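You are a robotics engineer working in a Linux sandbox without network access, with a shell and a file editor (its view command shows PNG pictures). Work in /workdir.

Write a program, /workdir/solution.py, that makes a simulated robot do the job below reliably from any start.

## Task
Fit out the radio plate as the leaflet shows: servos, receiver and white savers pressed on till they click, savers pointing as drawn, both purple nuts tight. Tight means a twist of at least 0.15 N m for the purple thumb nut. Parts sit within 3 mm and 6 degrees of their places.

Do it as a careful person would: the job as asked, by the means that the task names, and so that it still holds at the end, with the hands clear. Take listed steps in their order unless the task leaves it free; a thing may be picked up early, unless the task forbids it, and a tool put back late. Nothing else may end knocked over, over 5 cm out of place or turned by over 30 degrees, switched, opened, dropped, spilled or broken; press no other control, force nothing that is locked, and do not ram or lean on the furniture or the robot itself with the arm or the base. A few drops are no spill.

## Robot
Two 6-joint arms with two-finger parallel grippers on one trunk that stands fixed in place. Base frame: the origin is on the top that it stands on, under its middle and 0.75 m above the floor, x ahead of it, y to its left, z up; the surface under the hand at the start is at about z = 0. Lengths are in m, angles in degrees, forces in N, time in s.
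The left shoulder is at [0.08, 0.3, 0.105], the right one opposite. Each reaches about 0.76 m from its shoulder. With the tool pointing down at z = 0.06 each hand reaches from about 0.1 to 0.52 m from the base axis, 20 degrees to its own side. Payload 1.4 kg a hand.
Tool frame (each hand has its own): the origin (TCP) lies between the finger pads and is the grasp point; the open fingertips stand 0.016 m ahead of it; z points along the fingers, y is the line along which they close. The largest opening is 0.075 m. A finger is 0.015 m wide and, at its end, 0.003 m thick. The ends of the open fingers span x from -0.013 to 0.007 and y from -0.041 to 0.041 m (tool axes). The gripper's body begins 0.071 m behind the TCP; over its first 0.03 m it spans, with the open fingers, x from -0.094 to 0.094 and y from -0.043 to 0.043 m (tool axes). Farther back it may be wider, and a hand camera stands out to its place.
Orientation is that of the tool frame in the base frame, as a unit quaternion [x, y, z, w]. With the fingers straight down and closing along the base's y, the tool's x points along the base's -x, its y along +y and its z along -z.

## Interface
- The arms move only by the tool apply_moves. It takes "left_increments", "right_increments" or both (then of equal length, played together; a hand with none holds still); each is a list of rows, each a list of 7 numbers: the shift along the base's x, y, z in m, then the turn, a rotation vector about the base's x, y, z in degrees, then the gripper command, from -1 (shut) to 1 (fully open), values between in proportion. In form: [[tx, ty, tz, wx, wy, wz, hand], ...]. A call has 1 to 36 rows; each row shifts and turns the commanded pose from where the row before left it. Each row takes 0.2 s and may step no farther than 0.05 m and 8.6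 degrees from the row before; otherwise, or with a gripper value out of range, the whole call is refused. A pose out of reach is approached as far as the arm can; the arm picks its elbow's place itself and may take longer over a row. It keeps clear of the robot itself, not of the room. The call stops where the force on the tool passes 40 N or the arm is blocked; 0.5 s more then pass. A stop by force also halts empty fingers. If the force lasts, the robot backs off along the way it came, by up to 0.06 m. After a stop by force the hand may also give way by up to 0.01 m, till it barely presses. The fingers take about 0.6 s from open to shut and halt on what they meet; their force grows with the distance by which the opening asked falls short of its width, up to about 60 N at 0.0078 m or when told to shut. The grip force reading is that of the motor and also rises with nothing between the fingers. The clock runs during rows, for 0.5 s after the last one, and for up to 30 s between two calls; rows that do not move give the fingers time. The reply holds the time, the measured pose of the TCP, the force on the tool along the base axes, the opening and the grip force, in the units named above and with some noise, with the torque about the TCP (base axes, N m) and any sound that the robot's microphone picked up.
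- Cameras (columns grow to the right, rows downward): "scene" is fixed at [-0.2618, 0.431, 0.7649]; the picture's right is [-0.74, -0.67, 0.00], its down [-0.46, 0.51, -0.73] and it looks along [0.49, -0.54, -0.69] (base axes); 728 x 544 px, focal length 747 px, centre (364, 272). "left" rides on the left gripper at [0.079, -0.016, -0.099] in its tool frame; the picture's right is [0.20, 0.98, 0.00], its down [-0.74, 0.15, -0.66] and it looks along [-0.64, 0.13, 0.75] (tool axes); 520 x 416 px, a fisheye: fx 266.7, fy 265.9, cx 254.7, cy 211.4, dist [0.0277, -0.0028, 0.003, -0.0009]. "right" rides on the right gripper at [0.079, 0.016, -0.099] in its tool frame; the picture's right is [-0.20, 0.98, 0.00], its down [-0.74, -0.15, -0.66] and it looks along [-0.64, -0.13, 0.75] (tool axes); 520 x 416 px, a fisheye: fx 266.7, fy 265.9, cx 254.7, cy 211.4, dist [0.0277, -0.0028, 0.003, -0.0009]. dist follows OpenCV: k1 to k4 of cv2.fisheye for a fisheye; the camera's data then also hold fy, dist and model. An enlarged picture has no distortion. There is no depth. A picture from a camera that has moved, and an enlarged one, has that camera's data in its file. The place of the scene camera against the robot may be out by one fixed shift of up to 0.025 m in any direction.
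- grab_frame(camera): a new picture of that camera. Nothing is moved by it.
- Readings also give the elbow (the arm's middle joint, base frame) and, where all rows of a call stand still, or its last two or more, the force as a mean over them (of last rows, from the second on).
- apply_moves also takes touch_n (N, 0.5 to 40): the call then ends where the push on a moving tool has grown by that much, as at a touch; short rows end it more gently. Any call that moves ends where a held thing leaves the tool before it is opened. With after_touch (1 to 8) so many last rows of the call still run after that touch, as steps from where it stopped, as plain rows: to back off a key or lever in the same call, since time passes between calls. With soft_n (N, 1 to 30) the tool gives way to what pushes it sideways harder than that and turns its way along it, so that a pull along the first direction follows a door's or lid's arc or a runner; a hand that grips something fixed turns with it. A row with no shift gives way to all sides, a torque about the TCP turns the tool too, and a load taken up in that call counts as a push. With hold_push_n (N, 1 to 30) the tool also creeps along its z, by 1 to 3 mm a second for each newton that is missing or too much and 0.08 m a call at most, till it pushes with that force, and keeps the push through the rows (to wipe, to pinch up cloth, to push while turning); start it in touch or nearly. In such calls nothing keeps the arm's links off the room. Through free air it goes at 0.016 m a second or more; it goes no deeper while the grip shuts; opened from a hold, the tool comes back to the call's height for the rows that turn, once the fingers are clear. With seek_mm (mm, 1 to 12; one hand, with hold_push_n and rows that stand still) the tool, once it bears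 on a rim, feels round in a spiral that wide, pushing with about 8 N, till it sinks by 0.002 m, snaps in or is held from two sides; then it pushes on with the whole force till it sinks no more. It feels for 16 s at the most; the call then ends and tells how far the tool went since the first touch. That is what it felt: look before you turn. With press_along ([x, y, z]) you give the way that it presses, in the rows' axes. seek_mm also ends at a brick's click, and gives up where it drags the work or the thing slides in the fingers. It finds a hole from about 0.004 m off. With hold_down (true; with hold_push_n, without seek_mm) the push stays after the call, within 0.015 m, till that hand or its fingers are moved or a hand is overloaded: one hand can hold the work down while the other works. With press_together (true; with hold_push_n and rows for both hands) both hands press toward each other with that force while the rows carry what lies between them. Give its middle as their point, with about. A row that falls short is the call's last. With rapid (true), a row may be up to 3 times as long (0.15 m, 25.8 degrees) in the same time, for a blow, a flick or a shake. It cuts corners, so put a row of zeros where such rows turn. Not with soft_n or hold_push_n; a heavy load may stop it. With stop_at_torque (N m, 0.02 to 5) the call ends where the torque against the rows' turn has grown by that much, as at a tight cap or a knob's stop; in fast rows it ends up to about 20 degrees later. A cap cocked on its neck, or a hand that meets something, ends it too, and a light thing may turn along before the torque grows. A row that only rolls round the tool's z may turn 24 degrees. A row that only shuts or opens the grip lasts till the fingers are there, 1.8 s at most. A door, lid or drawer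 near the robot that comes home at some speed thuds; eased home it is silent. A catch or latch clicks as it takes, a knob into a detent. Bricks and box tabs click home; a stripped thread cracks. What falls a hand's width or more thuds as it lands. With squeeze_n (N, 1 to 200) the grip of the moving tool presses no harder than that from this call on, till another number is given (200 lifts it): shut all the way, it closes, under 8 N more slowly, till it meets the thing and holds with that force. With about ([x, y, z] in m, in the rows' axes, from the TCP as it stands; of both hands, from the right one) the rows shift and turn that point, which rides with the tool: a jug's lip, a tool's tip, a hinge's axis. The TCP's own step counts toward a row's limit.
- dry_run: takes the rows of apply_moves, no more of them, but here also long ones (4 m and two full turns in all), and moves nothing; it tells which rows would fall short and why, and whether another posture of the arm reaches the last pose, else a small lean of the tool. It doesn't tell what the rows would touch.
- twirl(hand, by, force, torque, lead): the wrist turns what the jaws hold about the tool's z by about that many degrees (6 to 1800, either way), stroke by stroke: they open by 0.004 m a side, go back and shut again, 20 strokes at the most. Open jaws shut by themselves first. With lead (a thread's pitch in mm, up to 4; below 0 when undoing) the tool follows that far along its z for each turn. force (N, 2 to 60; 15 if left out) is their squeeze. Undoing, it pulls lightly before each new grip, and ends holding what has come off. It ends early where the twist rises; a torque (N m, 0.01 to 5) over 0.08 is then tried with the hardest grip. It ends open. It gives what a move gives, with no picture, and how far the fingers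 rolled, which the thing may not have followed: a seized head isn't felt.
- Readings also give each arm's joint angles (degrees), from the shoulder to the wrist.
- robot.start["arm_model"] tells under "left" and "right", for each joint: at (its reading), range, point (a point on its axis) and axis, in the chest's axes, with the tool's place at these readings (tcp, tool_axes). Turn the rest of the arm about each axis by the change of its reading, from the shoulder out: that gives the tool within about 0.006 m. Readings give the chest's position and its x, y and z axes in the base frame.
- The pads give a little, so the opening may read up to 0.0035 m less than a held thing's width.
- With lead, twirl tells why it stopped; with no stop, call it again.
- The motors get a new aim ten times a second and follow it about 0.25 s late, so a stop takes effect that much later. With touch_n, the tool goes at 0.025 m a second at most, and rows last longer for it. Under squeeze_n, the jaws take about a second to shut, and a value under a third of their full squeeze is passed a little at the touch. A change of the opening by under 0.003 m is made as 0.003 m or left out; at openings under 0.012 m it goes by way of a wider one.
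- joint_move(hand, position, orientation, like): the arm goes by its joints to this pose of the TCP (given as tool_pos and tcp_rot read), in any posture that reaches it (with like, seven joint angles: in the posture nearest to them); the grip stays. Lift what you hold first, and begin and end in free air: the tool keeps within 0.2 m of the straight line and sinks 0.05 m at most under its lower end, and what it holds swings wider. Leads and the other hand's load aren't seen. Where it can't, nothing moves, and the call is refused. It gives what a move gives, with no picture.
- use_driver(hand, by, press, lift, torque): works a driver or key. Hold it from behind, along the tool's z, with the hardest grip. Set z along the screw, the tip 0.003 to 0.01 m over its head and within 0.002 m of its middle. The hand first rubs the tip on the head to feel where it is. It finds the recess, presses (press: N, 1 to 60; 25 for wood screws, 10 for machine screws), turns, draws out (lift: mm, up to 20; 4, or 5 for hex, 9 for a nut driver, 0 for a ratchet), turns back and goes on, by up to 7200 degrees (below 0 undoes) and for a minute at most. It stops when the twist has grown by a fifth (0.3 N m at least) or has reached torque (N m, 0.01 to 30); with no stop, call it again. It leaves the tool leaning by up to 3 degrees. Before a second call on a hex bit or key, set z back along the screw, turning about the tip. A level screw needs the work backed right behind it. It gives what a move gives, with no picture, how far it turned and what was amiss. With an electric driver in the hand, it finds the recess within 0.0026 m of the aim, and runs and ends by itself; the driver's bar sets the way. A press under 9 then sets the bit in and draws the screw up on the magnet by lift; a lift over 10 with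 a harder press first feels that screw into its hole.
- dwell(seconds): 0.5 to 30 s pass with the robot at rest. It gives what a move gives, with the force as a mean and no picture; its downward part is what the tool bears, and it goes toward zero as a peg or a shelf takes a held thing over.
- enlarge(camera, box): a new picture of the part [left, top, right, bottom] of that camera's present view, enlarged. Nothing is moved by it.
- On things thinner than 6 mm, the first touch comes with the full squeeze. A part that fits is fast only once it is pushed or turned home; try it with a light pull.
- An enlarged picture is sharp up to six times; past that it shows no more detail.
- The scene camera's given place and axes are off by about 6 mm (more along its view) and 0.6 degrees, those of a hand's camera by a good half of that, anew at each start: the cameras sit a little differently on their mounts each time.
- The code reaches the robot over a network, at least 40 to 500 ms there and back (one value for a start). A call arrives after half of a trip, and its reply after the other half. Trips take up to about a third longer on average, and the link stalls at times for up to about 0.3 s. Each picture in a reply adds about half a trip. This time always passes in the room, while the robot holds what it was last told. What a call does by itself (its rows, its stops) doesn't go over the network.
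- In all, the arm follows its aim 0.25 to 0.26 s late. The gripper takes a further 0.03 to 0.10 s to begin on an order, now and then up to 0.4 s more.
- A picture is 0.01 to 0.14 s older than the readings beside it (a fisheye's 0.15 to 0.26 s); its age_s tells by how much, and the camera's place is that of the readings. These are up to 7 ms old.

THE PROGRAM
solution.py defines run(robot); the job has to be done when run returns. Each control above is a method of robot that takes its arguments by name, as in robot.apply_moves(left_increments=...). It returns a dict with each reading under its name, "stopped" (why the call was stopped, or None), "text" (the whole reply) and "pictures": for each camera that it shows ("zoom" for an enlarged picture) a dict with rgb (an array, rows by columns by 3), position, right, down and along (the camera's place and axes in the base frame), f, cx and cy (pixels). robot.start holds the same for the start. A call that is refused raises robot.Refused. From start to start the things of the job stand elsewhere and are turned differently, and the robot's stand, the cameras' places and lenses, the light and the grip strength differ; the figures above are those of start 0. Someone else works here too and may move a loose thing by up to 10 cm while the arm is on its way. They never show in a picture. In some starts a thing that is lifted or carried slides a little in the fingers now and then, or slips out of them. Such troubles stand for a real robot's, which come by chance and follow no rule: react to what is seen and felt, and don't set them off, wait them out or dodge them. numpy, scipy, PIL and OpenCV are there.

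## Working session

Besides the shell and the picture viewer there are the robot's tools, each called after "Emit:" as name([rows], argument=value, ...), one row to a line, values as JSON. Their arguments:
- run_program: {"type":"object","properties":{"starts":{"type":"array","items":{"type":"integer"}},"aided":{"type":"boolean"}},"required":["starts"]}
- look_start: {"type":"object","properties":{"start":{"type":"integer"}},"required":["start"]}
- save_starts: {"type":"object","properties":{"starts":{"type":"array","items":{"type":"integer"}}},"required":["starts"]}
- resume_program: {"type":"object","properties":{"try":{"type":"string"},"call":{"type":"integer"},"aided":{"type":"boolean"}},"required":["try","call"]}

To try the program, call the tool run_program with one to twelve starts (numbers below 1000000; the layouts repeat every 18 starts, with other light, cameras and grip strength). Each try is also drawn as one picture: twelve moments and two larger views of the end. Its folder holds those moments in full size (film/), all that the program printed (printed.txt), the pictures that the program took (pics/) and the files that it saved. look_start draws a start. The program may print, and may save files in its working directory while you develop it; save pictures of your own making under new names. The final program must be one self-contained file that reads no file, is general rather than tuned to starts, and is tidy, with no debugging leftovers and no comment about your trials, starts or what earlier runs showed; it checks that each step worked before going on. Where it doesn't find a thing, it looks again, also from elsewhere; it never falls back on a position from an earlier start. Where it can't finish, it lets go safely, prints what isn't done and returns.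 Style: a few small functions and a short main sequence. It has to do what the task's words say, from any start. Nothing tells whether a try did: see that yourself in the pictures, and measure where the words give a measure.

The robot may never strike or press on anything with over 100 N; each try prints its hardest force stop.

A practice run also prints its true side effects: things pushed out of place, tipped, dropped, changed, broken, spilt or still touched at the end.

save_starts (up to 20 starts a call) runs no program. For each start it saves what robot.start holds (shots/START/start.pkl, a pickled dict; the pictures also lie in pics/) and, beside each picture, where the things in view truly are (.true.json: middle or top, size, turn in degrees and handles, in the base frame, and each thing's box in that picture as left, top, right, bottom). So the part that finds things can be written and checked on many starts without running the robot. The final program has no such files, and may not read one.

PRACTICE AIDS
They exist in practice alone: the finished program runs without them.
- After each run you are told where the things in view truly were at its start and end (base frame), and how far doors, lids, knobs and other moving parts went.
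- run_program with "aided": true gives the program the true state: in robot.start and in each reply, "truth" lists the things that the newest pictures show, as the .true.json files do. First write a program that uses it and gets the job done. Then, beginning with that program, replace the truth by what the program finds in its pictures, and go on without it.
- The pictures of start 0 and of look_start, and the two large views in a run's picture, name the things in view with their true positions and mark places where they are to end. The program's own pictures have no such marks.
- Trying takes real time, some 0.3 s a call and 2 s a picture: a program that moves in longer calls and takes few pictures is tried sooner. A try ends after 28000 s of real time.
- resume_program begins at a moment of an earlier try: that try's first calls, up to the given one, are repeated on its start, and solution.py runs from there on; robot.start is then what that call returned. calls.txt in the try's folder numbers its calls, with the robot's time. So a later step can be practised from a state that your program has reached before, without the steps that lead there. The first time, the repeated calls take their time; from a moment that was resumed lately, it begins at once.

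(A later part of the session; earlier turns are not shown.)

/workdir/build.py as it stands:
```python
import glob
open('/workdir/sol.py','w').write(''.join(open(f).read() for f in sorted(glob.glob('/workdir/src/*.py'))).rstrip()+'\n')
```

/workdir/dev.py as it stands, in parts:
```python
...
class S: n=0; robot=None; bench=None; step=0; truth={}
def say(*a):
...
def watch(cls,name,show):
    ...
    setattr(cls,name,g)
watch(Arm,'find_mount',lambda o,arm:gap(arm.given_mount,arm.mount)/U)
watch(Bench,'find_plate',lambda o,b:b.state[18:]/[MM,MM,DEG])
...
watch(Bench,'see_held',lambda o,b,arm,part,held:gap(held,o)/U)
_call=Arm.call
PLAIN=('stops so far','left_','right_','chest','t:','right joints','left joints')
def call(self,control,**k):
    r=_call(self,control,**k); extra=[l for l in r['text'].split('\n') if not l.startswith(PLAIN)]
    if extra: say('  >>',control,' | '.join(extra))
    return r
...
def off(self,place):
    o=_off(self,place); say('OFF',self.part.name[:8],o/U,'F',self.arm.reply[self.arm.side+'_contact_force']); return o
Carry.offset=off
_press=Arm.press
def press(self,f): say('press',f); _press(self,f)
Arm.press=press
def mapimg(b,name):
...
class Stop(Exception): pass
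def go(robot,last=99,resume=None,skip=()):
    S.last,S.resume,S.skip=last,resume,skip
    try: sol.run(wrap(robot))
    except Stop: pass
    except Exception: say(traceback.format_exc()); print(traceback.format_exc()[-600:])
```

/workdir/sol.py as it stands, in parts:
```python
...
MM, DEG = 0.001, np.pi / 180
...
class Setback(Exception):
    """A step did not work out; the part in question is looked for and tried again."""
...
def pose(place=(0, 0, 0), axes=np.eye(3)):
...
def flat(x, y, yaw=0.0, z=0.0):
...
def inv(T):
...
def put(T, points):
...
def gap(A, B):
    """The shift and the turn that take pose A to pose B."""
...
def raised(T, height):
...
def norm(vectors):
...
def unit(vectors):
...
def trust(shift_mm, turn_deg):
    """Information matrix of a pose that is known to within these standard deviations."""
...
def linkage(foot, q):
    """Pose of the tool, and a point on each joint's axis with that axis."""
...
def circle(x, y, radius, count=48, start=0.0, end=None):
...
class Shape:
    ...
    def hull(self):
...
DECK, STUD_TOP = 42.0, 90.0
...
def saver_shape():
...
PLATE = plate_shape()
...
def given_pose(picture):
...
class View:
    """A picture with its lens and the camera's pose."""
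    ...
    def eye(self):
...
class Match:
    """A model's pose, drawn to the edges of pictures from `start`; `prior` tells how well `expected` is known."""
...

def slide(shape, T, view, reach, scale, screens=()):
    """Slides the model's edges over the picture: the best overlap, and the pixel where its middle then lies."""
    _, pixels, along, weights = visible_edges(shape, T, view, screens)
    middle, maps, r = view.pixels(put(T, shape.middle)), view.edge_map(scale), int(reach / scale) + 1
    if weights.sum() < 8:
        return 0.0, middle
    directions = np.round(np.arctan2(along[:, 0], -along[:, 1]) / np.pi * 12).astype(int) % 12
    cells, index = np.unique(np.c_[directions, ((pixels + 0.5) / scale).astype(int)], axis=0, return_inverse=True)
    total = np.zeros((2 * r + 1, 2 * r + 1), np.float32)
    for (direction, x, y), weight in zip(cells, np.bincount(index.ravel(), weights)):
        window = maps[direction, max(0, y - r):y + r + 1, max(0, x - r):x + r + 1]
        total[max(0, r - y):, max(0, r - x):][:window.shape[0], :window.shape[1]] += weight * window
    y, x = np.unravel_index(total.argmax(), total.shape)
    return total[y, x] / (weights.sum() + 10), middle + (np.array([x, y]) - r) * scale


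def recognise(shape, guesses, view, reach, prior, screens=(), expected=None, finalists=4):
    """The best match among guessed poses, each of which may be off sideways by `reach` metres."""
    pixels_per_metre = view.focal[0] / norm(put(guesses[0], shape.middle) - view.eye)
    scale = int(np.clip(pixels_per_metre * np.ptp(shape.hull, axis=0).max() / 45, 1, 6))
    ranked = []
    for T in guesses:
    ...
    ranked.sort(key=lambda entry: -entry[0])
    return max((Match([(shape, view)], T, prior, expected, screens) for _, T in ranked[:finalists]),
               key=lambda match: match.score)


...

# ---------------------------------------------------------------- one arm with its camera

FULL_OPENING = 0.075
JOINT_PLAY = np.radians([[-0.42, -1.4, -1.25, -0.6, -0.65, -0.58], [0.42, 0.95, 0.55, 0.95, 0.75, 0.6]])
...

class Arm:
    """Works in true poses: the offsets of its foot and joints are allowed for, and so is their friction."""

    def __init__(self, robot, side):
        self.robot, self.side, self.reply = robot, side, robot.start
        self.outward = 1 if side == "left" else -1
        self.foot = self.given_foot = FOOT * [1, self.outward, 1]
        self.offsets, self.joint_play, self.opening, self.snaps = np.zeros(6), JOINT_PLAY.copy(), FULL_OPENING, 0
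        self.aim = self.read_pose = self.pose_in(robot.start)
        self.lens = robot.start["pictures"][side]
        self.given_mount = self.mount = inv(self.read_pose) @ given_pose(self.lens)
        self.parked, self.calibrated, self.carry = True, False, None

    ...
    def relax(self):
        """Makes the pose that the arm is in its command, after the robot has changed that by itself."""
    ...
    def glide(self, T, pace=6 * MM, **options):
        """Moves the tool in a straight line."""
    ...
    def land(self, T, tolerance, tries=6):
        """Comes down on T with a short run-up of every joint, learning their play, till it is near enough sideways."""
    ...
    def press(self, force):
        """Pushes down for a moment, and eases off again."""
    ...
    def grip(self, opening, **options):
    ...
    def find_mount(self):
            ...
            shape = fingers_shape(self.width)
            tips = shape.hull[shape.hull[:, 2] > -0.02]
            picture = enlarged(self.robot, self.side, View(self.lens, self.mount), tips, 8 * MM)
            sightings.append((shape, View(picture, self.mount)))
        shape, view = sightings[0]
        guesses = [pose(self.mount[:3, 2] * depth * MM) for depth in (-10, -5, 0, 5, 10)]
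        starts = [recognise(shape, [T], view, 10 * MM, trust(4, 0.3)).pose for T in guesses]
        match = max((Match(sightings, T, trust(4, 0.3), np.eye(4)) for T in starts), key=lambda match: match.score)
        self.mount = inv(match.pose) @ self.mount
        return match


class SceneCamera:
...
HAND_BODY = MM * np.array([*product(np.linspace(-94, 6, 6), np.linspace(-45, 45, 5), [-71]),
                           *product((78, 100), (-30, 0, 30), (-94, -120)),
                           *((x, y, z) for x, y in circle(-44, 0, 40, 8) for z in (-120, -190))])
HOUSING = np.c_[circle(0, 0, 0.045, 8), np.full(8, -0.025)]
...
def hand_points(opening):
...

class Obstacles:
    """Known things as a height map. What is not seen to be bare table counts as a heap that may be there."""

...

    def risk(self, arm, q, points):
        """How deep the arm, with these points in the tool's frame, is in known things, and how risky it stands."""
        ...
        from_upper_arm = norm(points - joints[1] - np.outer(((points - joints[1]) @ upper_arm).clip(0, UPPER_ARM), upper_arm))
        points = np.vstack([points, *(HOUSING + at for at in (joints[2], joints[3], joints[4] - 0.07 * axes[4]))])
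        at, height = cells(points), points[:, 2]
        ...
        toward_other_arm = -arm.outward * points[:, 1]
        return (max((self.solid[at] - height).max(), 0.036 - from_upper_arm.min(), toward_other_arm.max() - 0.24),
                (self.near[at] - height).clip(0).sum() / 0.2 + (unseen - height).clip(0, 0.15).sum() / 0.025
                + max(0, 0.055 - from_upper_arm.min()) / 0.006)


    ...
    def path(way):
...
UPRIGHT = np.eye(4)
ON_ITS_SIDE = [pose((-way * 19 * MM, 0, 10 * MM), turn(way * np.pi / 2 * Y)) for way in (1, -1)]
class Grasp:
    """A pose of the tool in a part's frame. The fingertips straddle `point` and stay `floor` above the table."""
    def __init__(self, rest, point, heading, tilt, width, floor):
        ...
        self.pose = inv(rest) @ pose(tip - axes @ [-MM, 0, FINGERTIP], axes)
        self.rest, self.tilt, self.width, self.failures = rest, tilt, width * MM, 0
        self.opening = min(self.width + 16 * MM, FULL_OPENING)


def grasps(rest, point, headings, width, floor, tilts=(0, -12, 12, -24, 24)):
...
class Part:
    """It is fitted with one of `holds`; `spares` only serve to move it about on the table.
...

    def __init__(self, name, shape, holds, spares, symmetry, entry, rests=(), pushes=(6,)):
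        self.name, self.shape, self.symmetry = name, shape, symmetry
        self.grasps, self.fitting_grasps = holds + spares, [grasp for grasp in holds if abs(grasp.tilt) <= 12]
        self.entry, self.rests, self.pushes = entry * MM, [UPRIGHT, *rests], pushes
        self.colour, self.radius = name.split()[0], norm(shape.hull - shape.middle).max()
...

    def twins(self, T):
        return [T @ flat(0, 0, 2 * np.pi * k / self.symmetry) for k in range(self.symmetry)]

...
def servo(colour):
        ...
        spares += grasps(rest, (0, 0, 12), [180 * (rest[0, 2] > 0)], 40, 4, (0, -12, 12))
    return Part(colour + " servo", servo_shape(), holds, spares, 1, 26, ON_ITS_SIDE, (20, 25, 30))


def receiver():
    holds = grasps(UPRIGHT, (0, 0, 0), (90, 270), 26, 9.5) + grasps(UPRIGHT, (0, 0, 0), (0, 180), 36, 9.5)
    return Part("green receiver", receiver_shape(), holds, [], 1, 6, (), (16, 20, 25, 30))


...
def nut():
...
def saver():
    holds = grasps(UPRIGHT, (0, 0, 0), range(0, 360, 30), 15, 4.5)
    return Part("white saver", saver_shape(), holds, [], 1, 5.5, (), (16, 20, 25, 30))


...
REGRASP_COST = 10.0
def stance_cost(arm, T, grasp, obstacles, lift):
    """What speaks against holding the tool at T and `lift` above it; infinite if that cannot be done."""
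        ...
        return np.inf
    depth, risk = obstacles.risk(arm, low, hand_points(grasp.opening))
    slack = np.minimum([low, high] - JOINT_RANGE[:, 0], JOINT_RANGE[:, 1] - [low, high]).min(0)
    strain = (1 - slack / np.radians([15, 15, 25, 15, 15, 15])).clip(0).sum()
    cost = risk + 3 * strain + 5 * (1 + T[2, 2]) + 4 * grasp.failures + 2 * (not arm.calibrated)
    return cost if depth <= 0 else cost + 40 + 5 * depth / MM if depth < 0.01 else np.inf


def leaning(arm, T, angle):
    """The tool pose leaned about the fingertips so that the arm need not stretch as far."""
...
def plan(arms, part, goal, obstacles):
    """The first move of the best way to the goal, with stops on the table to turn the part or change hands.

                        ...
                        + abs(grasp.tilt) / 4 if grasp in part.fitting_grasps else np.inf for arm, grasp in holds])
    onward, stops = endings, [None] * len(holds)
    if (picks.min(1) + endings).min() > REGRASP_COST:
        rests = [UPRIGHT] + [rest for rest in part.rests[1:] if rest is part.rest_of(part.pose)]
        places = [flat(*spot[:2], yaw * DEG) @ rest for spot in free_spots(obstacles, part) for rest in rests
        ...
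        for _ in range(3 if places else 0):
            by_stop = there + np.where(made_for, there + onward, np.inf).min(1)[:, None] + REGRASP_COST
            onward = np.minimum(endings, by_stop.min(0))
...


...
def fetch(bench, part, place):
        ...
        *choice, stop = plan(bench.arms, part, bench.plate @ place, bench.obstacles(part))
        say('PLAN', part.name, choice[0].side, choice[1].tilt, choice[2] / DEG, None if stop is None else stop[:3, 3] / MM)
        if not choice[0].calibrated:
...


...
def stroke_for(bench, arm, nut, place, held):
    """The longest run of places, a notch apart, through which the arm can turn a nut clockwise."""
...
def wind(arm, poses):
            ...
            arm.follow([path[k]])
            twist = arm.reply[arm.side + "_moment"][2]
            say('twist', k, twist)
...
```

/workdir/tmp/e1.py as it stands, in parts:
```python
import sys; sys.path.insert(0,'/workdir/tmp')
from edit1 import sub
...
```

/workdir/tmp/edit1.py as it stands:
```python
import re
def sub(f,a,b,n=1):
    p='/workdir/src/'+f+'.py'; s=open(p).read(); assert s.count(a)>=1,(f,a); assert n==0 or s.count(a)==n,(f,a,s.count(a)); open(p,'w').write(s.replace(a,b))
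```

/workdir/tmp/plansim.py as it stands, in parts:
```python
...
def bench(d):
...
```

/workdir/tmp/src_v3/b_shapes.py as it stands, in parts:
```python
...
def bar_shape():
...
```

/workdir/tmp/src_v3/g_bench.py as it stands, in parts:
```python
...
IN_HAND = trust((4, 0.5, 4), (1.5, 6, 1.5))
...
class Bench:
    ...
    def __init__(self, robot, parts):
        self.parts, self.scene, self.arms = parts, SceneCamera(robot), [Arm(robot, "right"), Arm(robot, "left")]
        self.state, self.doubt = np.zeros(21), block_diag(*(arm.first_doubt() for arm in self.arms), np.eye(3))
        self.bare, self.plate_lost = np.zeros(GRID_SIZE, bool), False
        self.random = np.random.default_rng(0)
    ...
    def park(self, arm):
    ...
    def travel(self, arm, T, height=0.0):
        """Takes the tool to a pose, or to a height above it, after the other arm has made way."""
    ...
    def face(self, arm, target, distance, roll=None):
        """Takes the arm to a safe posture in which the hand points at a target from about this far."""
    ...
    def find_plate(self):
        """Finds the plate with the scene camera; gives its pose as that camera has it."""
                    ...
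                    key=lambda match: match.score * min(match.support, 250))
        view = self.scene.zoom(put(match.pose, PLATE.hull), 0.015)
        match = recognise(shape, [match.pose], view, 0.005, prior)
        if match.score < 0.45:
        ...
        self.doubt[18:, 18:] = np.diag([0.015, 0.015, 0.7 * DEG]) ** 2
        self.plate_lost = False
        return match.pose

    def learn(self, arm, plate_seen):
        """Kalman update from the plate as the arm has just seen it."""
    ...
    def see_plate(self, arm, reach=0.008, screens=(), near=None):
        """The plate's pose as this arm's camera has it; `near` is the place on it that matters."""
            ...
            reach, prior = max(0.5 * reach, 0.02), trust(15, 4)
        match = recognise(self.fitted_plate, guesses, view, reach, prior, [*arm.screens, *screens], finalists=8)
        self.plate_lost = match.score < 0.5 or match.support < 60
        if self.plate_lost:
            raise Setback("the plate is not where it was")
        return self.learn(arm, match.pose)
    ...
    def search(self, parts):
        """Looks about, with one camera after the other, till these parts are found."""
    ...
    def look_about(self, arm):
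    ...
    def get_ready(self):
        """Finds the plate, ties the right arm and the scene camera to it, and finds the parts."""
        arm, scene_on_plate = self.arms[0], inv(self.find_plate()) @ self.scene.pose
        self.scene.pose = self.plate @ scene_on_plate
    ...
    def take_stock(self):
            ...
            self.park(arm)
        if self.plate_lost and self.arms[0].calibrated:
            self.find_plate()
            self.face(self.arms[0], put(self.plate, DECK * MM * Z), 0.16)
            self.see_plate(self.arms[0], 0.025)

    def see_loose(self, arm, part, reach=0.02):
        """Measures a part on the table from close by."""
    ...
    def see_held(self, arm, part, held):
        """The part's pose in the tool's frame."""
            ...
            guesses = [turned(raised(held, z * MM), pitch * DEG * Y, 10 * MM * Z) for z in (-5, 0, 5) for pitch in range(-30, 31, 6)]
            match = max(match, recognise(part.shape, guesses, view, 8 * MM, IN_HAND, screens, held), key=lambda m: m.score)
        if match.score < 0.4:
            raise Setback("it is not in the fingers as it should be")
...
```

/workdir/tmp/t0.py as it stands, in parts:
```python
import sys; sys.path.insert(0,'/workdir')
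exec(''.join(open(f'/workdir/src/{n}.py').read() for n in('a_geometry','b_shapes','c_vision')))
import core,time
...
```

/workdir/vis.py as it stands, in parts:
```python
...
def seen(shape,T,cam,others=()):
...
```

```bash
cd /workdir; cat > tmp/e2.py <<'EOF'
import sys; sys.path.insert(0,'/workdir/tmp')
from edit1 import sub
sub('d_arm','''# ---------------------------------------------------------------- one arm with its camera

''','''# ---------------------------------------------------------------- cameras and arms

''')
sub('d_arm','''class Arm:
    """Works in true poses: the offsets of its foot and joints are allowed for, and so is their friction."""

    def __init__(self, robot, side):
        self.robot, self.side, self.reply = robot, side, robot.start
        self.outward = 1 if side == "left" else -1
''','''class Camera:
    """Its place is `mount` from where it is carried; `screens` are things that hide some of its view."""
    tool, screens = np.eye(4), []

    def __init__(self, robot, name):
        self.robot, self.name, self.lens = robot, name, robot.start["pictures"][name]
        self.mount = given_pose(self.lens)

    def picture(self):
        return View(self.robot.grab_frame(camera=self.name)["pictures"][self.name], self.tool @ self.mount)

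    def zoom(self, points, margin):
        """An enlarged picture of these points and `margin` metres around them."""
        whole = View(self.lens, self.tool @ self.mount)
        pixels = whole.pixels(points).clip(0, whole.size - 1)
        half = np.ptp(pixels, axis=0).max() / 2 + margin * whole.focal[0] / norm(np.mean(points, axis=0) - whole.eye)
        half = np.clip(half, 42, whole.size[1] / 2 - 1)
        middle = ((pixels.min(0) + pixels.max(0)) / 2).clip(half, whole.size - 1 - half)
        reply = self.robot.enlarge(camera=self.name, box=[int(v) for v in (*middle - half, *middle + half)])
        return View(reply["pictures"]["zoom"], whole.pose)


class Arm(Camera):
    """Works in true poses: the offsets of its foot and joints are allowed for, and so is their friction."""

    def __init__(self, robot, side):
        super().__init__(robot, side)
        self.reply, self.outward = robot.start, 1 if side == "left" else -1
''')
sub('d_arm','''        self.lens = robot.start["pictures"][side]
        self.mount = inv(self.read_pose) @ given_pose(self.lens)
''','''        self.mount = inv(self.read_pose) @ self.mount
''')
sub('d_arm','self.side','self.name',0)
sub('j_nuts','arm.side','arm.name',0)
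sub('i_carry','choice[0].side','choice[0].name',0)
sub('d_arm','''            tips = shape.hull[shape.hull[:, 2] > -0.02]
            sightings.append((shape, View(self.zoom(put(self.tool, tips), 8 * MM).picture, self.mount)))
        shape, view = sightings[0]
''','''            view = self.zoom(put(self.tool, shape.hull[shape.hull[:, 2] > -0.02]), 8 * MM)
            view.pose = self.mount
            sightings.append((shape, view))
        shape, view = sightings[0]
''')
sub('g_bench','SceneCamera(robot)','Camera(robot, "scene")')
sub('g_bench','self.scene.pose','self.scene.mount',0)

# ---- room
sub('e_room','''class Obstacles:''','''SHELL = np.vstack([hand_points(FULL_OPENING)[len(HAND_BODY):],
                   MM * np.array([*product((-83, -44, -5), (-62, 0, 62), [-71])])])


def room_from_itself(arm, q):
    """How far the hand is from the arm's foot and upper arm by the readings; near zero the robot holds it back."""
    T, joints, _ = linkage(arm.given_foot, q - arm.offsets)
    core = put(inv(T), [joints[0] - 0.06 * Z, *np.linspace(joints[1], joints[2], 9)])
    to_camera = norm(core - [0.084, -0.024 * arm.outward, -0.109]) - 0.016
    return (np.minimum(norm(SHELL[:, None] - core).min(0), to_camera) - [0.047, 0.049, *[0.04] * 8]).min()


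class Obstacles:''')
sub('e_room','''        points = np.vstack([points, *(HOUSING''','''        room = min(from_upper_arm.min() - 0.031, room_from_itself(arm, q) if from_upper_arm.min() < 0.12 else 1)
        points = np.vstack([points, *(HOUSING''')
sub('e_room','''0.036 - from_upper_arm.min(), toward''','''0.005 - room, toward''')
sub('e_room','''max(0, 0.055 - from_upper_arm.min()) / 0.006)''','''max(0, 0.025 - room) / 0.005)''')

# ---- parts
sub('f_parts','''        self.rest, self.tilt, self.width, self.failures = rest, tilt, width * MM, 0
''','''        self.rest, self.tilt, self.width, self.drawback = rest, tilt, width * MM, 0.0
''')
sub('f_parts','''rests=(), pushes=(6,)):''','''rests=(), clicks=False):''')
sub('f_parts','''self.entry, self.rests, self.pushes = entry * MM, [UPRIGHT, *rests], pushes''','''self.entry, self.rests, self.clicks = entry * MM, [UPRIGHT, *rests], clicks''')
sub('f_parts','''    def twins(self, T):''','''    def discourage(self, grasp, amount):
        """Adds to the drawback of a grasp and of those like it."""
        for other in self.grasps:
            other.drawback += amount * max(0, 1 - norm(gap(grasp.pose, other.pose) / np.repeat([0.04, 50 * DEG], 3)))

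    def twins(self, T):''')
sub('f_parts','''ON_ITS_SIDE, (20, 25, 30))''','''ON_ITS_SIDE, clicks=True)''')
sub('f_parts','''1, 6, (), (16, 20, 25, 30))''','''1, 6, clicks=True)''')
sub('f_parts','''    holds = grasps(UPRIGHT, (0, 0, 0), range(0, 360, 30), 15, 4.5)
    return Part("white saver", saver_shape(), holds, [], 1, 5.5, (), (16, 20, 25, 30))
''','''    """With its arm pointing at the camera, it is hard to tell how far away it is."""
    holds = grasps(UPRIGHT, (0, 0, 0), range(0, 360, 30), 15, 4.5)
    part = Part("white saver", saver_shape(), holds, [], 1, 5.5, clicks=True)
    for heading, amount in ((90, 8), (270, 3)):
        part.discourage(Grasp(UPRIGHT, (0, 0, 0), heading, 0, 15, 4.5), amount)
    return part
''')
sub('f_parts',''' + 4 * grasp.failures + 2''',''' + 2''')
sub('f_parts','''    depth, risk = obstacles.risk(arm, low, hand_points(grasp.opening))
''','''    depth, risk = obstacles.risk(arm, low, hand_points(grasp.opening))
    depth = max(depth, 0.005 - room_from_itself(arm, high))
''')
sub('f_parts','''    onward, stops = endings, [None] * len(holds)
    if (picks.min(1) + endings).min() > REGRASP_COST:
''','''    drawbacks = np.array([grasp.drawback for _, grasp in holds])
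    picks, onward, stops = picks + drawbacks[:, None], endings, [None] * len(holds)
    if (picks.min(1) + endings).min() > REGRASP_COST:
''')
sub('f_parts','np.where(made_for, there + onward, np.inf)','np.where(made_for, there + drawbacks + onward, np.inf)')

# ---- bench
sub('g_bench','''        view = self.scene.zoom(put(match.pose, PLATE.hull), 0.015)
        match = recognise''','''        guesses = [match.pose @ flat(x * MM, 0, yaw) for x in (0, -22, 22, -44, 44) for yaw in (0, np.pi)]
        match = recognise(shape, guesses, self.scene.zoom(put(match.pose, PLATE.hull), 0.05), 0.012, prior, finalists=6)
        view = self.scene.zoom(put(match.pose, PLATE.hull), 0.015)
        match = recognise''')
sub('g_bench','''        match = recognise(self.fitted_plate, guesses, view, reach, prior, [*arm.screens, *screens], finalists=8)
        self.plate_lost = match.score < 0.5 or match.support < 60
        if self.plate_lost:
''','''        shape, screens = self.fitted_plate, [*arm.screens, *screens]
        match = recognise(shape, guesses, view, reach, prior, screens, finalists=8)
        if match.score < 0.64:
            starts = [pose(3 * MM * way) @ self.plate for way in (0 * X, X, -X, Y, -Y, -Z)]
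            match = best_of([match, *(Match([(shape, view)], T, prior, None, screens) for T in starts)])
        self.plate_in_doubt = match.score < 0.55 or match.support < 60
        if match.score < (0.5 if len(guesses) > 1 else 0.45) or match.support < 60:
''')
sub('g_bench','''        self.plate_lost = False
''','')
sub('g_bench','self.bare, self.plate_lost =','self.bare, self.plate_in_doubt =')
sub('g_bench','''        if self.plate_lost and self.arms[0].calibrated:
            self.find_plate()
            self.face(self.arms[0], put(self.plate, DECK * MM * Z), 0.16)
            self.see_plate(self.arms[0], 0.025)
''','''        for afresh in (False, True):
            if self.plate_in_doubt and self.arms[0].calibrated:
                with suppress(Setback):
                    if afresh:
                        self.park(self.arms[0])
                        self.find_plate()
                    self.face(self.arms[0], put(self.plate, DECK * MM * Z), 0.16)
                    self.see_plate(self.arms[0], 0.025)
''')
sub('g_bench','''            match = max(match, recognise(part.shape, guesses, view, 8 * MM, IN_HAND, screens, held), key=lambda m: m.score)
''','''            match = best_of([match, recognise(part.shape, guesses, view, 8 * MM, IN_HAND, screens, held)])
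''')
sub('g_bench','''        return match.pose

''','''        return match.pose

''',0)
open('/workdir/src/g_bench.py','r+').close()
s=open('/workdir/src/g_bench.py').read().rstrip()+'''

    def see_placed(self, arm, part, place):
        """The pose of a part that has been let go at its place on the plate, against that place."""
        plate = self.see_plate(arm, screens=[(part.shape, self.plate @ place)], near=place)
        view = arm.zoom(put(plate @ place, part.shape.hull), 8 * MM)
        guesses = [raised(plate @ place, z * MM) for z in (0, 5, 10)]
        match = recognise(part.shape, guesses, view, 4 * MM, trust(4, 4), [*arm.screens, (PLATE, plate)])
        return inv(plate @ place) @ match.pose


'''
open('/workdir/src/g_bench.py','w').write(s)
sub('c_vision','''    return max((Match([(shape, view)], T, prior, expected, screens) for _, T in ranked[:finalists]),
               key=lambda match: match.score)
''','''    return best_of(Match([(shape, view)], T, prior, expected, screens) for _, T in ranked[:finalists])
''')
sub('c_vision','''def slide(''','''def best_of(matches):
    return max(matches, key=lambda match: match.score)


def slide(''')
sub('d_arm','''        match = max((Match(sightings, T, trust(4, 0.3), np.eye(4)) for T in starts), key=lambda match: match.score)
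        self.mount = inv(match.pose) @ self.mount
        return match
''','''        self.mount = inv(best_of(Match(sightings, T, trust(4, 0.3), np.eye(4)) for T in starts).pose) @ self.mount
''')
EOF
python3 tmp/e2.py
cat > src/i_carry.py <<'EOF'
# ---------------------------------------------------------------- picking and placing

OVER_THE_STUDS = 0.1
AIMS = np.vstack([np.zeros((4, 2)), circle(0, 0, 0.8, 4), circle(0, 0, 1.5, 6)]) * MM
PUSHES = (12, 18, 24, 30)


class Carry:
    """A part that an arm has picked up. `seen` is its pose in the tool's frame as the camera has it."""

    def __init__(self, bench, part, arm, grasp, lean):
        self.bench, self.part, self.arm, self.grasp, self.depth_error = bench, part, arm, grasp, 0.0
        arm.opening = grasp.opening
        bench.travel(arm, raised(leaning(arm, part.pose @ grasp.pose, lean), 0.03))
        bench.see_loose(arm, part)
        T = leaning(arm, part.pose @ grasp.pose, lean)
        arm.land(raised(T, 0.014), 1.2 * MM)
        arm.glide(T, 3 * MM)
        arm.grip(0)
        if abs(arm.width - grasp.width + MM) > 3 * MM:
            raise Setback("the grasp missed")
        arm.carry, self.seen = self, inv(T) @ part.pose
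        arm.glide(raised(arm.tool, 0.03))
        self.look()

    @property
    def held(self):
        return pose(self.depth_error * unit(self.seen[:3, 3] - self.arm.mount[:3, 3])) @ self.seen

    def look(self):
        self.seen = self.bench.see_held(self.arm, self.part, self.seen)

    def let_go(self, room):
        self.arm.carry = None
        self.arm.grip(self.arm.width + room)
        self.arm.glide(raised(self.arm.tool, 0.033))

    def set_down(self, T):
        arm = self.arm
        self.bench.travel(arm, raised(T, 0.03) @ inv(self.held))
        with suppress(Setback):
            self.look()
            arm.land(raised(T, 0.005) @ inv(self.held), 3 * MM)
        arm.glide(raised(T, -0.002) @ inv(self.held), 2 * MM)
        arm.relax()
        self.part.pose = T
        self.let_go(0.016)

    def offset(self, place):
        """Looks how the part stands against a place on the plate."""
        self.look()
        self.plate = self.bench.see_plate(self.arm, screens=[(self.part.shape, self.arm.tool @ self.seen)], near=place)
        return gap(place, inv(self.plate) @ self.arm.tool @ self.held)

    def approach(self, place):
        """Brings the part high over its place, and from there straight down."""
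        T = self.bench.plate @ place @ inv(self.held)
        self.bench.travel(self.arm, raised(T, self.part.entry + 0.012), T[2, 3] - place[2, 3] + OVER_THE_STUDS)
        self.offset(place)
        self.arm.glide(raised(self.plate @ place, self.part.entry + 0.012) @ inv(self.held))

    def line_up(self, place, aim):
        """Holds the part just over the mouth of its place; gives its height."""
        for attempt in range(4):
            self.arm.land(self.plate @ pose((*aim, self.part.entry + 0.003)) @ place @ inv(self.held), 0.6 * MM)
            off = self.offset(place)
            if norm(off[:2] - aim) < (0.8 + 0.15 * attempt) * MM and norm(off[3:]) < 2 * DEG:
                break
        return off[2]

    def enter(self, place):
        """Feeds the part into the mouth of its place, and gives its height there.

        If it catches, it stands on the rim, which tells how far the camera is out; it is lifted for another try."""
        arm, entry = self.arm, self.part.entry
        for aim in AIMS:
            height = self.line_up(place, aim)
            arm.glide(raised(arm.tool, entry - height - 0.006), 1.5 * MM)
            *aside, height = self.offset(place)[:3]
            if height < entry - min(0.003, entry / 3) and norm(aside) < 4 * MM:
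                return height
            if height > entry + MM or self.depth_error and height > entry - 2 * MM:
                self.depth_error = np.clip(self.depth_error + 1.2 * (height - entry), 0, 4 * MM)
            arm.glide(raised(arm.tool, max(0, entry - height) + 0.004), 2 * MM)
        raise Setback("it does not go in")

    def push_home(self, place):
        """Takes the part down to its seat and, if it is to click, pushes harder till it does."""
        arm, clicks = self.arm, self.arm.clicks
        for _ in range(2):
            height = self.enter(place)
            arm.glide(raised(arm.tool, -height - 0.002), 3 * MM)
            for force in PUSHES if self.part.clicks else (4,):
                arm.press(force)
                if arm.clicks > clicks or not self.part.clicks and norm(self.offset(place)[:3]) < 5 * MM:
                    return
            arm.glide(raised(arm.tool, self.part.entry + 0.004), 3 * MM)
        raise Setback("it does not go home")


def fetch(bench, part, place):
    """Gets the part into a hand that can put it in its place. A grasp counts as poor till it has served."""
    for _ in range(6):
        bench.search([part])
        if part.pose is None:
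            raise Setback("it is not to be found")
        arm, grasp, lean, stop = plan(bench.arms, part, bench.plate @ place, bench.obstacles(part))
        say('PLAN', part.name, arm.name, grasp.tilt, lean / DEG, None if stop is None else stop[:3, 3] / MM)
        if not arm.calibrated:
            bench.look_about(arm)
            continue
        part.discourage(grasp, 5)
        carry = Carry(bench, part, arm, grasp, lean)
        if stop is None:
            return carry
        carry.set_down(stop)
        part.discourage(grasp, -5)
    raise Setback("no good hold on it")


def fit(bench, part, place):
    """Puts a part in its place, presses it home, and checks that it stays there."""
    carry = fetch(bench, part, place)
    arm, clicks, obstacles = carry.arm, carry.arm.clicks, bench.obstacles(part)
    place = min(part.twins(place), key=lambda twin: stance_cost(
        arm, bench.plate @ twin @ inv(carry.held), carry.grasp, obstacles, part.entry + 0.012))
    carry.approach(place)
    carry.push_home(place)
    part.pose = bench.plate @ place
    carry.let_go(0.008)
    if part.clicks and arm.clicks <= clicks:
        raise Setback("it has sprung out again")
    if not part.clicks:
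        off = bench.see_placed(arm, part, place)
        part.pose = bench.plate @ place @ off
        if norm(off[:3, 3]) > 3.5 * MM:
            raise Setback("it does not lie in its place")
    part.place = place


EOF
cat > tmp/e3.py <<'EOF'
import sys; sys.path.insert(0,'/workdir/tmp')
from edit1 import sub
sub('j_nuts','def stroke_for(bench, arm, nut, place, held):','def stroke_for(bench, arm, nut, place, held, lift=0.0):')
sub('j_nuts','stance_cost(arm, T, nut.grasps[0], obstacles, 0) < 7','stance_cost(arm, T, nut.grasps[0], obstacles, 0 if run else lift) < 7')
sub('j_nuts','nut, place, carry.held)\n','nut, place, carry.held, 0.022)\n')
sub('j_nuts','''    height = carry.enter(stroke[0])
''','''    carry.approach(stroke[0])
    height = carry.enter(stroke[0])
''')
sub('k_main','TRIES = 8','TRIES = 12')
sub('k_main','''        if not arm.parked:
            arm.glide''','''        if not arm.parked:
            arm.relax()
            arm.joint_play = JOINT_PLAY.copy()
            arm.glide''')
EOF
python3 tmp/e3.py
python3 - <<'EOF'
s=open('/workdir/dev.py').read()
s=s.replace("watch(Arm,'find_mount',lambda o,arm:gap(arm.given_mount,arm.mount)/U)","watch(Arm,'find_mount',lambda o,arm:arm.mount[:3,3]/MM)")
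s=s.replace("self.arm.side+","self.arm.name+").replace("'F',self.arm.reply[self.arm.name+'_contact_force'])","'F',self.arm.reply[self.arm.name+'_contact_force'],'de %.1f'%(self.depth_error/MM))")
s=s.replace("_call=Arm.call\n","watch(Bench,'see_placed',lambda o,*a:gap(np.eye(4),o)/U)\n_call=Arm.call\n")
s=s.replace("    r=_call(self,control,**k); extra","    if S.robot.n>S.limit: say('CALL LIMIT'); raise Stop()\n    r=_call(self,control,**k); extra")
s=s.replace("def press(self,f): say('press',f); _press(self,f)","def press(self,f):\n    T=self.tool; _press(self,f); say('press',f,gap(T,self.tool)/U,self.reply[self.name+'_contact_force'])")
s=s.replace("def go(robot,last=99,resume=None,skip=()):\n    S.last,S.resume,S.skip=last,resume,skip","def go(robot,last=99,resume=None,skip=(),limit=1100):\n    S.last,S.resume,S.skip,S.limit=last,resume,skip,limit")
open('/workdir/dev.py','w').write(s)
open('/workdir/build.py','w').write('''import glob,re
s=''.join(open(f).read().rstrip()+'\\n\\n\\n' for f in sorted(glob.glob('/workdir/src/*.py'))).rstrip()+'\\n'
open('/workdir/sol.py','w').write(s)
open('/workdir/final.py','w').write(re.sub(r'(?m)^ *say\\(.*\\n','',s))
''')
EOF
python3 build.py; cat tmp/plansim.py; cat tmp/p6.py
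```

```text
"""Plans the whole job offline on saved benches."""
from sol import *; import sol,pickle,time,glob,sys
from harness import load
sol.say=lambda *a:None
np.set_printoptions(precision=0,suppress=True,linewidth=220,floatmode='fixed')
PL=[(-74,0,16),(-30,0,16),(14,0,43.5),(66,0,43.5),(66,0,72.5),(66,35,80.5),(66,-35,80.5),(-74,-10,56),(-30,-10,56)]
class R: pass
def bench(d):
    old=pickle.load(open(d+'/ck_1.pkl','rb')); r=R(); r.start=pickle.load(open('shots/0/start.pkl','rb'))
    b=Bench(r,[servo("blue"), servo("red"), receiver(), battery(), bar(), nut(), nut(), saver(), saver()])
    b.bare=old.bare; b.state[-3:]=old.state[-3:]
    for p,q in zip(b.parts,old.parts):
        p.pose=q.pose
        if p.pose is not None: p.pose[2,3]-=put(p.pose,p.shape.hull)[:,2].min()
    b.arms[0].calibrated=True
    return b
def sim(b,verbose=False):
    out=[]
    for part,pl in zip(b.parts,PL):
        place=in_plate(*pl); s=''
        if part.pose is None or norm(part.middle[:2])>.76: out.append('?'); continue
        for k in range(6):
            o=b.obstacles(part)
            try: arm,g,lean,stop=plan(b.arms,part,b.plate@place,o)
            except Setback: s+='NOWAY@%s'%(part.middle[:2]/MM); break
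            c1=stance_cost(arm,leaning(arm,part.pose@g.pose,lean),g,o,.03)
            c2=stance_cost(arm,stop@g.pose,g,o,.03) if stop is not None else min(stance_cost(arm,T@g.pose,g,o,part.entry+.015) for T in part.twins(b.plate@place))
            s+='%s%d/%d%s(%.0f,%.0f)'%(arm.side[0],g.width/MM,g.tilt,'+%d'%(lean/DEG) if lean else '',c1,c2)
            if stop is None: break
            s+='>'; part.pose=stop
        if 'nut' in part.name: s+=' st%d'%(3*max(len(stroke_for(b,a,part,place,inv(g.pose))) for a in b.arms for g in part.grasps[:3]))
        part.place=place; out.append(s)
    return out
if __name__=='__main__':
    for d in sorted(sum((glob.glob('runs/%s_start*'%r) for r in sys.argv[1:]),[])):
        if glob.glob(d+'/ck_1.pkl'): print(int(d.split('start')[1])%18,' | '.join(sim(bench(d))),flush=True)
import sys; sys.path.insert(0,'tmp')
from plansim import *
for d,k in (('032_start44',3),('032_start47',4)):
    b=bench('runs/'+d)
    for p,pl in zip(b.parts[:k],PL): p.place=in_plate(*pl)
    p=b.parts[k]; o=b.obstacles(p); print(d,p.name,p.middle/MM,np.arctan2(*p.pose[1::-1,0])/DEG,'plate',b.state[18:20]/MM,b.state[20]/DEG)
    print([(q.name,(q.middle[:2]/MM).round()) for q in b.parts if q.place is None and q.pose is not None])
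    for arm in b.arms[:1]:
      for g in p.grasps:
        T=p.pose@g.pose; q=joints_for(arm.foot,T)
        print(int(g.width/MM),g.tilt,q/DEG,joints_for(arm.foot,raised(T,.03))/DEG,'%.3f %.1f'%o.risk(arm,q,hand_points(g.opening)),'%.1f'%stance_cost(arm,T,g,o,.03))
```

```bash
cd /workdir; cat > tmp/e4.py <<'EOF'
import sys; sys.path.insert(0,'/workdir/tmp')
from edit1 import sub
sub('i_carry','''            if height < entry - min(0.003, entry / 3) and norm(aside) < 4 * MM:
                return height
            if height > entry + MM or self.depth_error and height > entry - 2 * MM:
                self.depth_error = np.clip(self.depth_error + 1.2 * (height - entry), 0, 4 * MM)
''','''            if norm(aside) < 4 * MM and height < entry - min(0.003, entry / 3):
                return height
            if norm(aside) < 4 * MM and abs(height - entry) > MM:
                self.depth_error = np.clip(self.depth_error + 1.2 * (height - entry), -3 * MM, 4 * MM)
''')
sub('f_parts','spares, 1, 26, ON_ITS_SIDE','spares, 1, 25.5, ON_ITS_SIDE')
sub('f_parts','''    holds, *spares = (grasps(UPRIGHT, (0, y, 0), (90, 270), 18, 1.5) for y in (0, -25, 25))
    return Part("yellow bar", bar_shape(), holds, sum(spares, []), 2, 17.5)
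''','''    holds = grasps(UPRIGHT, (0, 0, 0), (90, 270), 18, 1.5)
    spares = [grasp for y in (-35, -20, 20, 35) for grasp in grasps(UPRIGHT, (0, y, 0), (90, 270), 18, 2, range(-24, 25, 6))]
    return Part("yellow bar", bar_shape(), holds, spares, 2, 17.5)
''')
EOF
python3 tmp/e4.py; python3 build.py; sed -i 's/arm.side\[0\]/arm.name[0]/; s/^sol.say=lambda \*a:None/sol.say=lambda *a:None; sol.SceneCamera=Camera/' tmp/plansim.py; sed -i "s/for d,k in (('032_start44',3),('032_start47',4))/for d,k in (('032_start47',4),)/" tmp/p6.py; ./py tmp/p6.py | awk 'NR<3 || $NF!="inf"'; time ./py tmp/plansim.py 032 033
```

```text
032_start47 yellow bar [ 186. -224.    4.] 120.46533080405693 plate [257. -72.] -93.89398131139258
[('yellow bar', array([ 186., -224.])), ('purple nut', array([ 289., -224.])), ('purple nut', array([408., -87.])), ('white saver', array([399.,  48.])), ('white saver', array([163., -21.]))]
18 -6 [ 31. -12. 139.  46.  90.   0.] [ 31. -14. 134.  54.  90.   0.] 0.008 6.2 87.6
18 0 [ 31.  -8. 137.  51.  90.   0.] [ 31. -11. 132.  59.  90.   0.] 0.008 5.8 87.3
18 12 [ 31.  -4. 137.  59.  90.   0.] [ 31.  -7. 132.  67.  90.   0.] 0.007 6.3 83.3
0 r54/-45(2,2)>r20/0(2,1) | r54/-40(2,2)>r20/0(1,1) | r26/0(0,1) | r29/0(0,1) | r18/0(1,1) | r24/0(0,1) st243 | r24/0(2,1) st228 | r15/0(0,0) | r15/0(0,0)
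1 r38/0(0,0)>r54/-40(2,2)>r20/0(0,4) | l38/-12(136,2)>r54/40(2,2)>r20/0(0,3) | l36/0(3,2) | r29/0(2,1) | r18/0(1,2) | r24/0(0,1) st216 | r24/0(0,1) st219 | r15/-12(0,1) | r15/0(1,2)
2 r40/0(0,0)>r54/-45(2,2)>r20/0(0,1) | r54/-15(1,1)>r54/-45(2,1)>r20/0(0,1) | r36/0(0,0) | r29/0(1,1) | r18/0(1,1) | r24/0(0,1) st246 | r24/0(1,2) st225 | r15/0(0,0) | r15/0(0,0)
3 r54/-15(1,1)>r54/40(2,2)>r20/0(0,1) | r38/12(0,0)>r54/-45(2,1)>r20/0(1,1) | r26/12(3,2) | r29/0(0,1) | r18/0(1,1) | r24/0(0,1) st246 | r24/0(3,1) st252 | r15/12(3,2) | r15/0(0,0)
4 r40/12(0,0)>r54/40(2,2)>r20/0(0,1) | l54/-45(26,4)>r54/-45(2,1)>r20/0(2,1) | r36/0(0,1) | r29/0(0,1) | r18/0(2,1) | r24/0(0,1) st216 | r24/0(1,1) st234 | r15/0(0,0) | r15/-24(1,1)>r15/0(0,0)
5 r54/40(107,2)>r20/0(0,1) | r38/0(0,0)>r54/40(3,2)>r20/0(0,1) | r36/0+5(3,1) | r29/0(0,1) | r18/0(1,3) | r24/0(0,2) st201 | r24/0(1,1) st213 | r15/0(0,0) | l15/-12(6,2)>r15/0(0,0)
6 r40/-12(1,0)>r54/-45(2,1)>r20/0(0,1) | r40/-12(0,0)>r54/40(2,2)>r20/0(0,1) | l26/24(9,2)>r36/0(0,0) | r29/0(0,1) | r18/0(1,1) | r24/0(2,1) st240 | l24/-12(2,2)>r24/0(0,1) st240 | l15/0(2,2) | r15/0(1,0)
7 r54/0(1,1)>r54/-45(2,1)>r20/0(0,1) | l54/-40(7,4)>r20/0(0,1) | r36/-12(0,0) | r29/0(4,1) | r18/12(16,1) | r24/0(0,1) st243 | r24/0(2,1) st240 | r15/0(1,1) | r15/0(0,1)
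8 r54/40(3,2)>r20/0(0,1) | r38/0(0,0)>r54/-45(2,1)>r20/0(0,1) | r36/12(5,3) | r52/24(45,0)>r29/0(0,1) | r18/0(1,2) | r24/0(0,1) st213 | r24/12(6,0) st213 | r15/0(0,0) | r15/0(0,0)
9 r54/-40(2,2)>r20/0(0,1) | r54/-45(3,1)>r20/0(0,1) | r36/0(0,0) | r29/0(2,1) | r18/0(1,1) | r24/-12(0,0) st246 | r24/-12(5,0) st243 | r15/0(2,0) | r15/0(0,0)
10 r54/-45(2,1)>r20/0(0,1) | l54/-45(4,3)>r20/0(0,1) | r36/0(0,1) | r29/0(0,1) | r18/0(5,1) | r24/0(0,1) st216 | r24/0(0,1) st237 | r15/0(0,0) | r15/0(1,1)
11 l54/-40(4,4)>r20/0(0,1) | r38/-12(0,0)>r54/40(2,2)>r20/0(0,1) | l26/-12(3,3) | r29/0(0,1) | r18/12(83,1)>r18/0(1,1) | r24/0(0,1) st219 | r24/0(0,1) st240 | r15/-12(1,0) | r15/0(1,0)
12 r54/-45(2,2)>r20/0(0,1) | r54/-40(2,2)>r20/0(0,1) | r26/0(0,1) | r29/0(0,1) | r18/0(1,1) | r24/0(0,1) st246 | r24/-12(3,0) st228 | r15/0(0,0) | r15/0(1,0)
13 r54/-40(2,2)>r20/0(1,1) | r54/-45(3,3)>r20/0(0,1) | r36/0(0,0) | r29/0(0,1) | r18/0(1,1) | r24/0(0,1) st228 | r24/0(0,1) st168 | r15/0(0,0) | r15/0(0,0)
14 r38/-12(0,0)>r54/-45(2,1)>r20/0(0,1) | l54/-40(4,4)>r20/0(0,1) | r36/0(0,0) | r29/0(2,1) | r18/0(1,1) | r24/0(5,1) st216 | r24/0(0,1) st240 | r15/0(2,0) | r15/0(3,0)
real	3m45.565s
user	3m45.079s
sys	0m0.580s
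```

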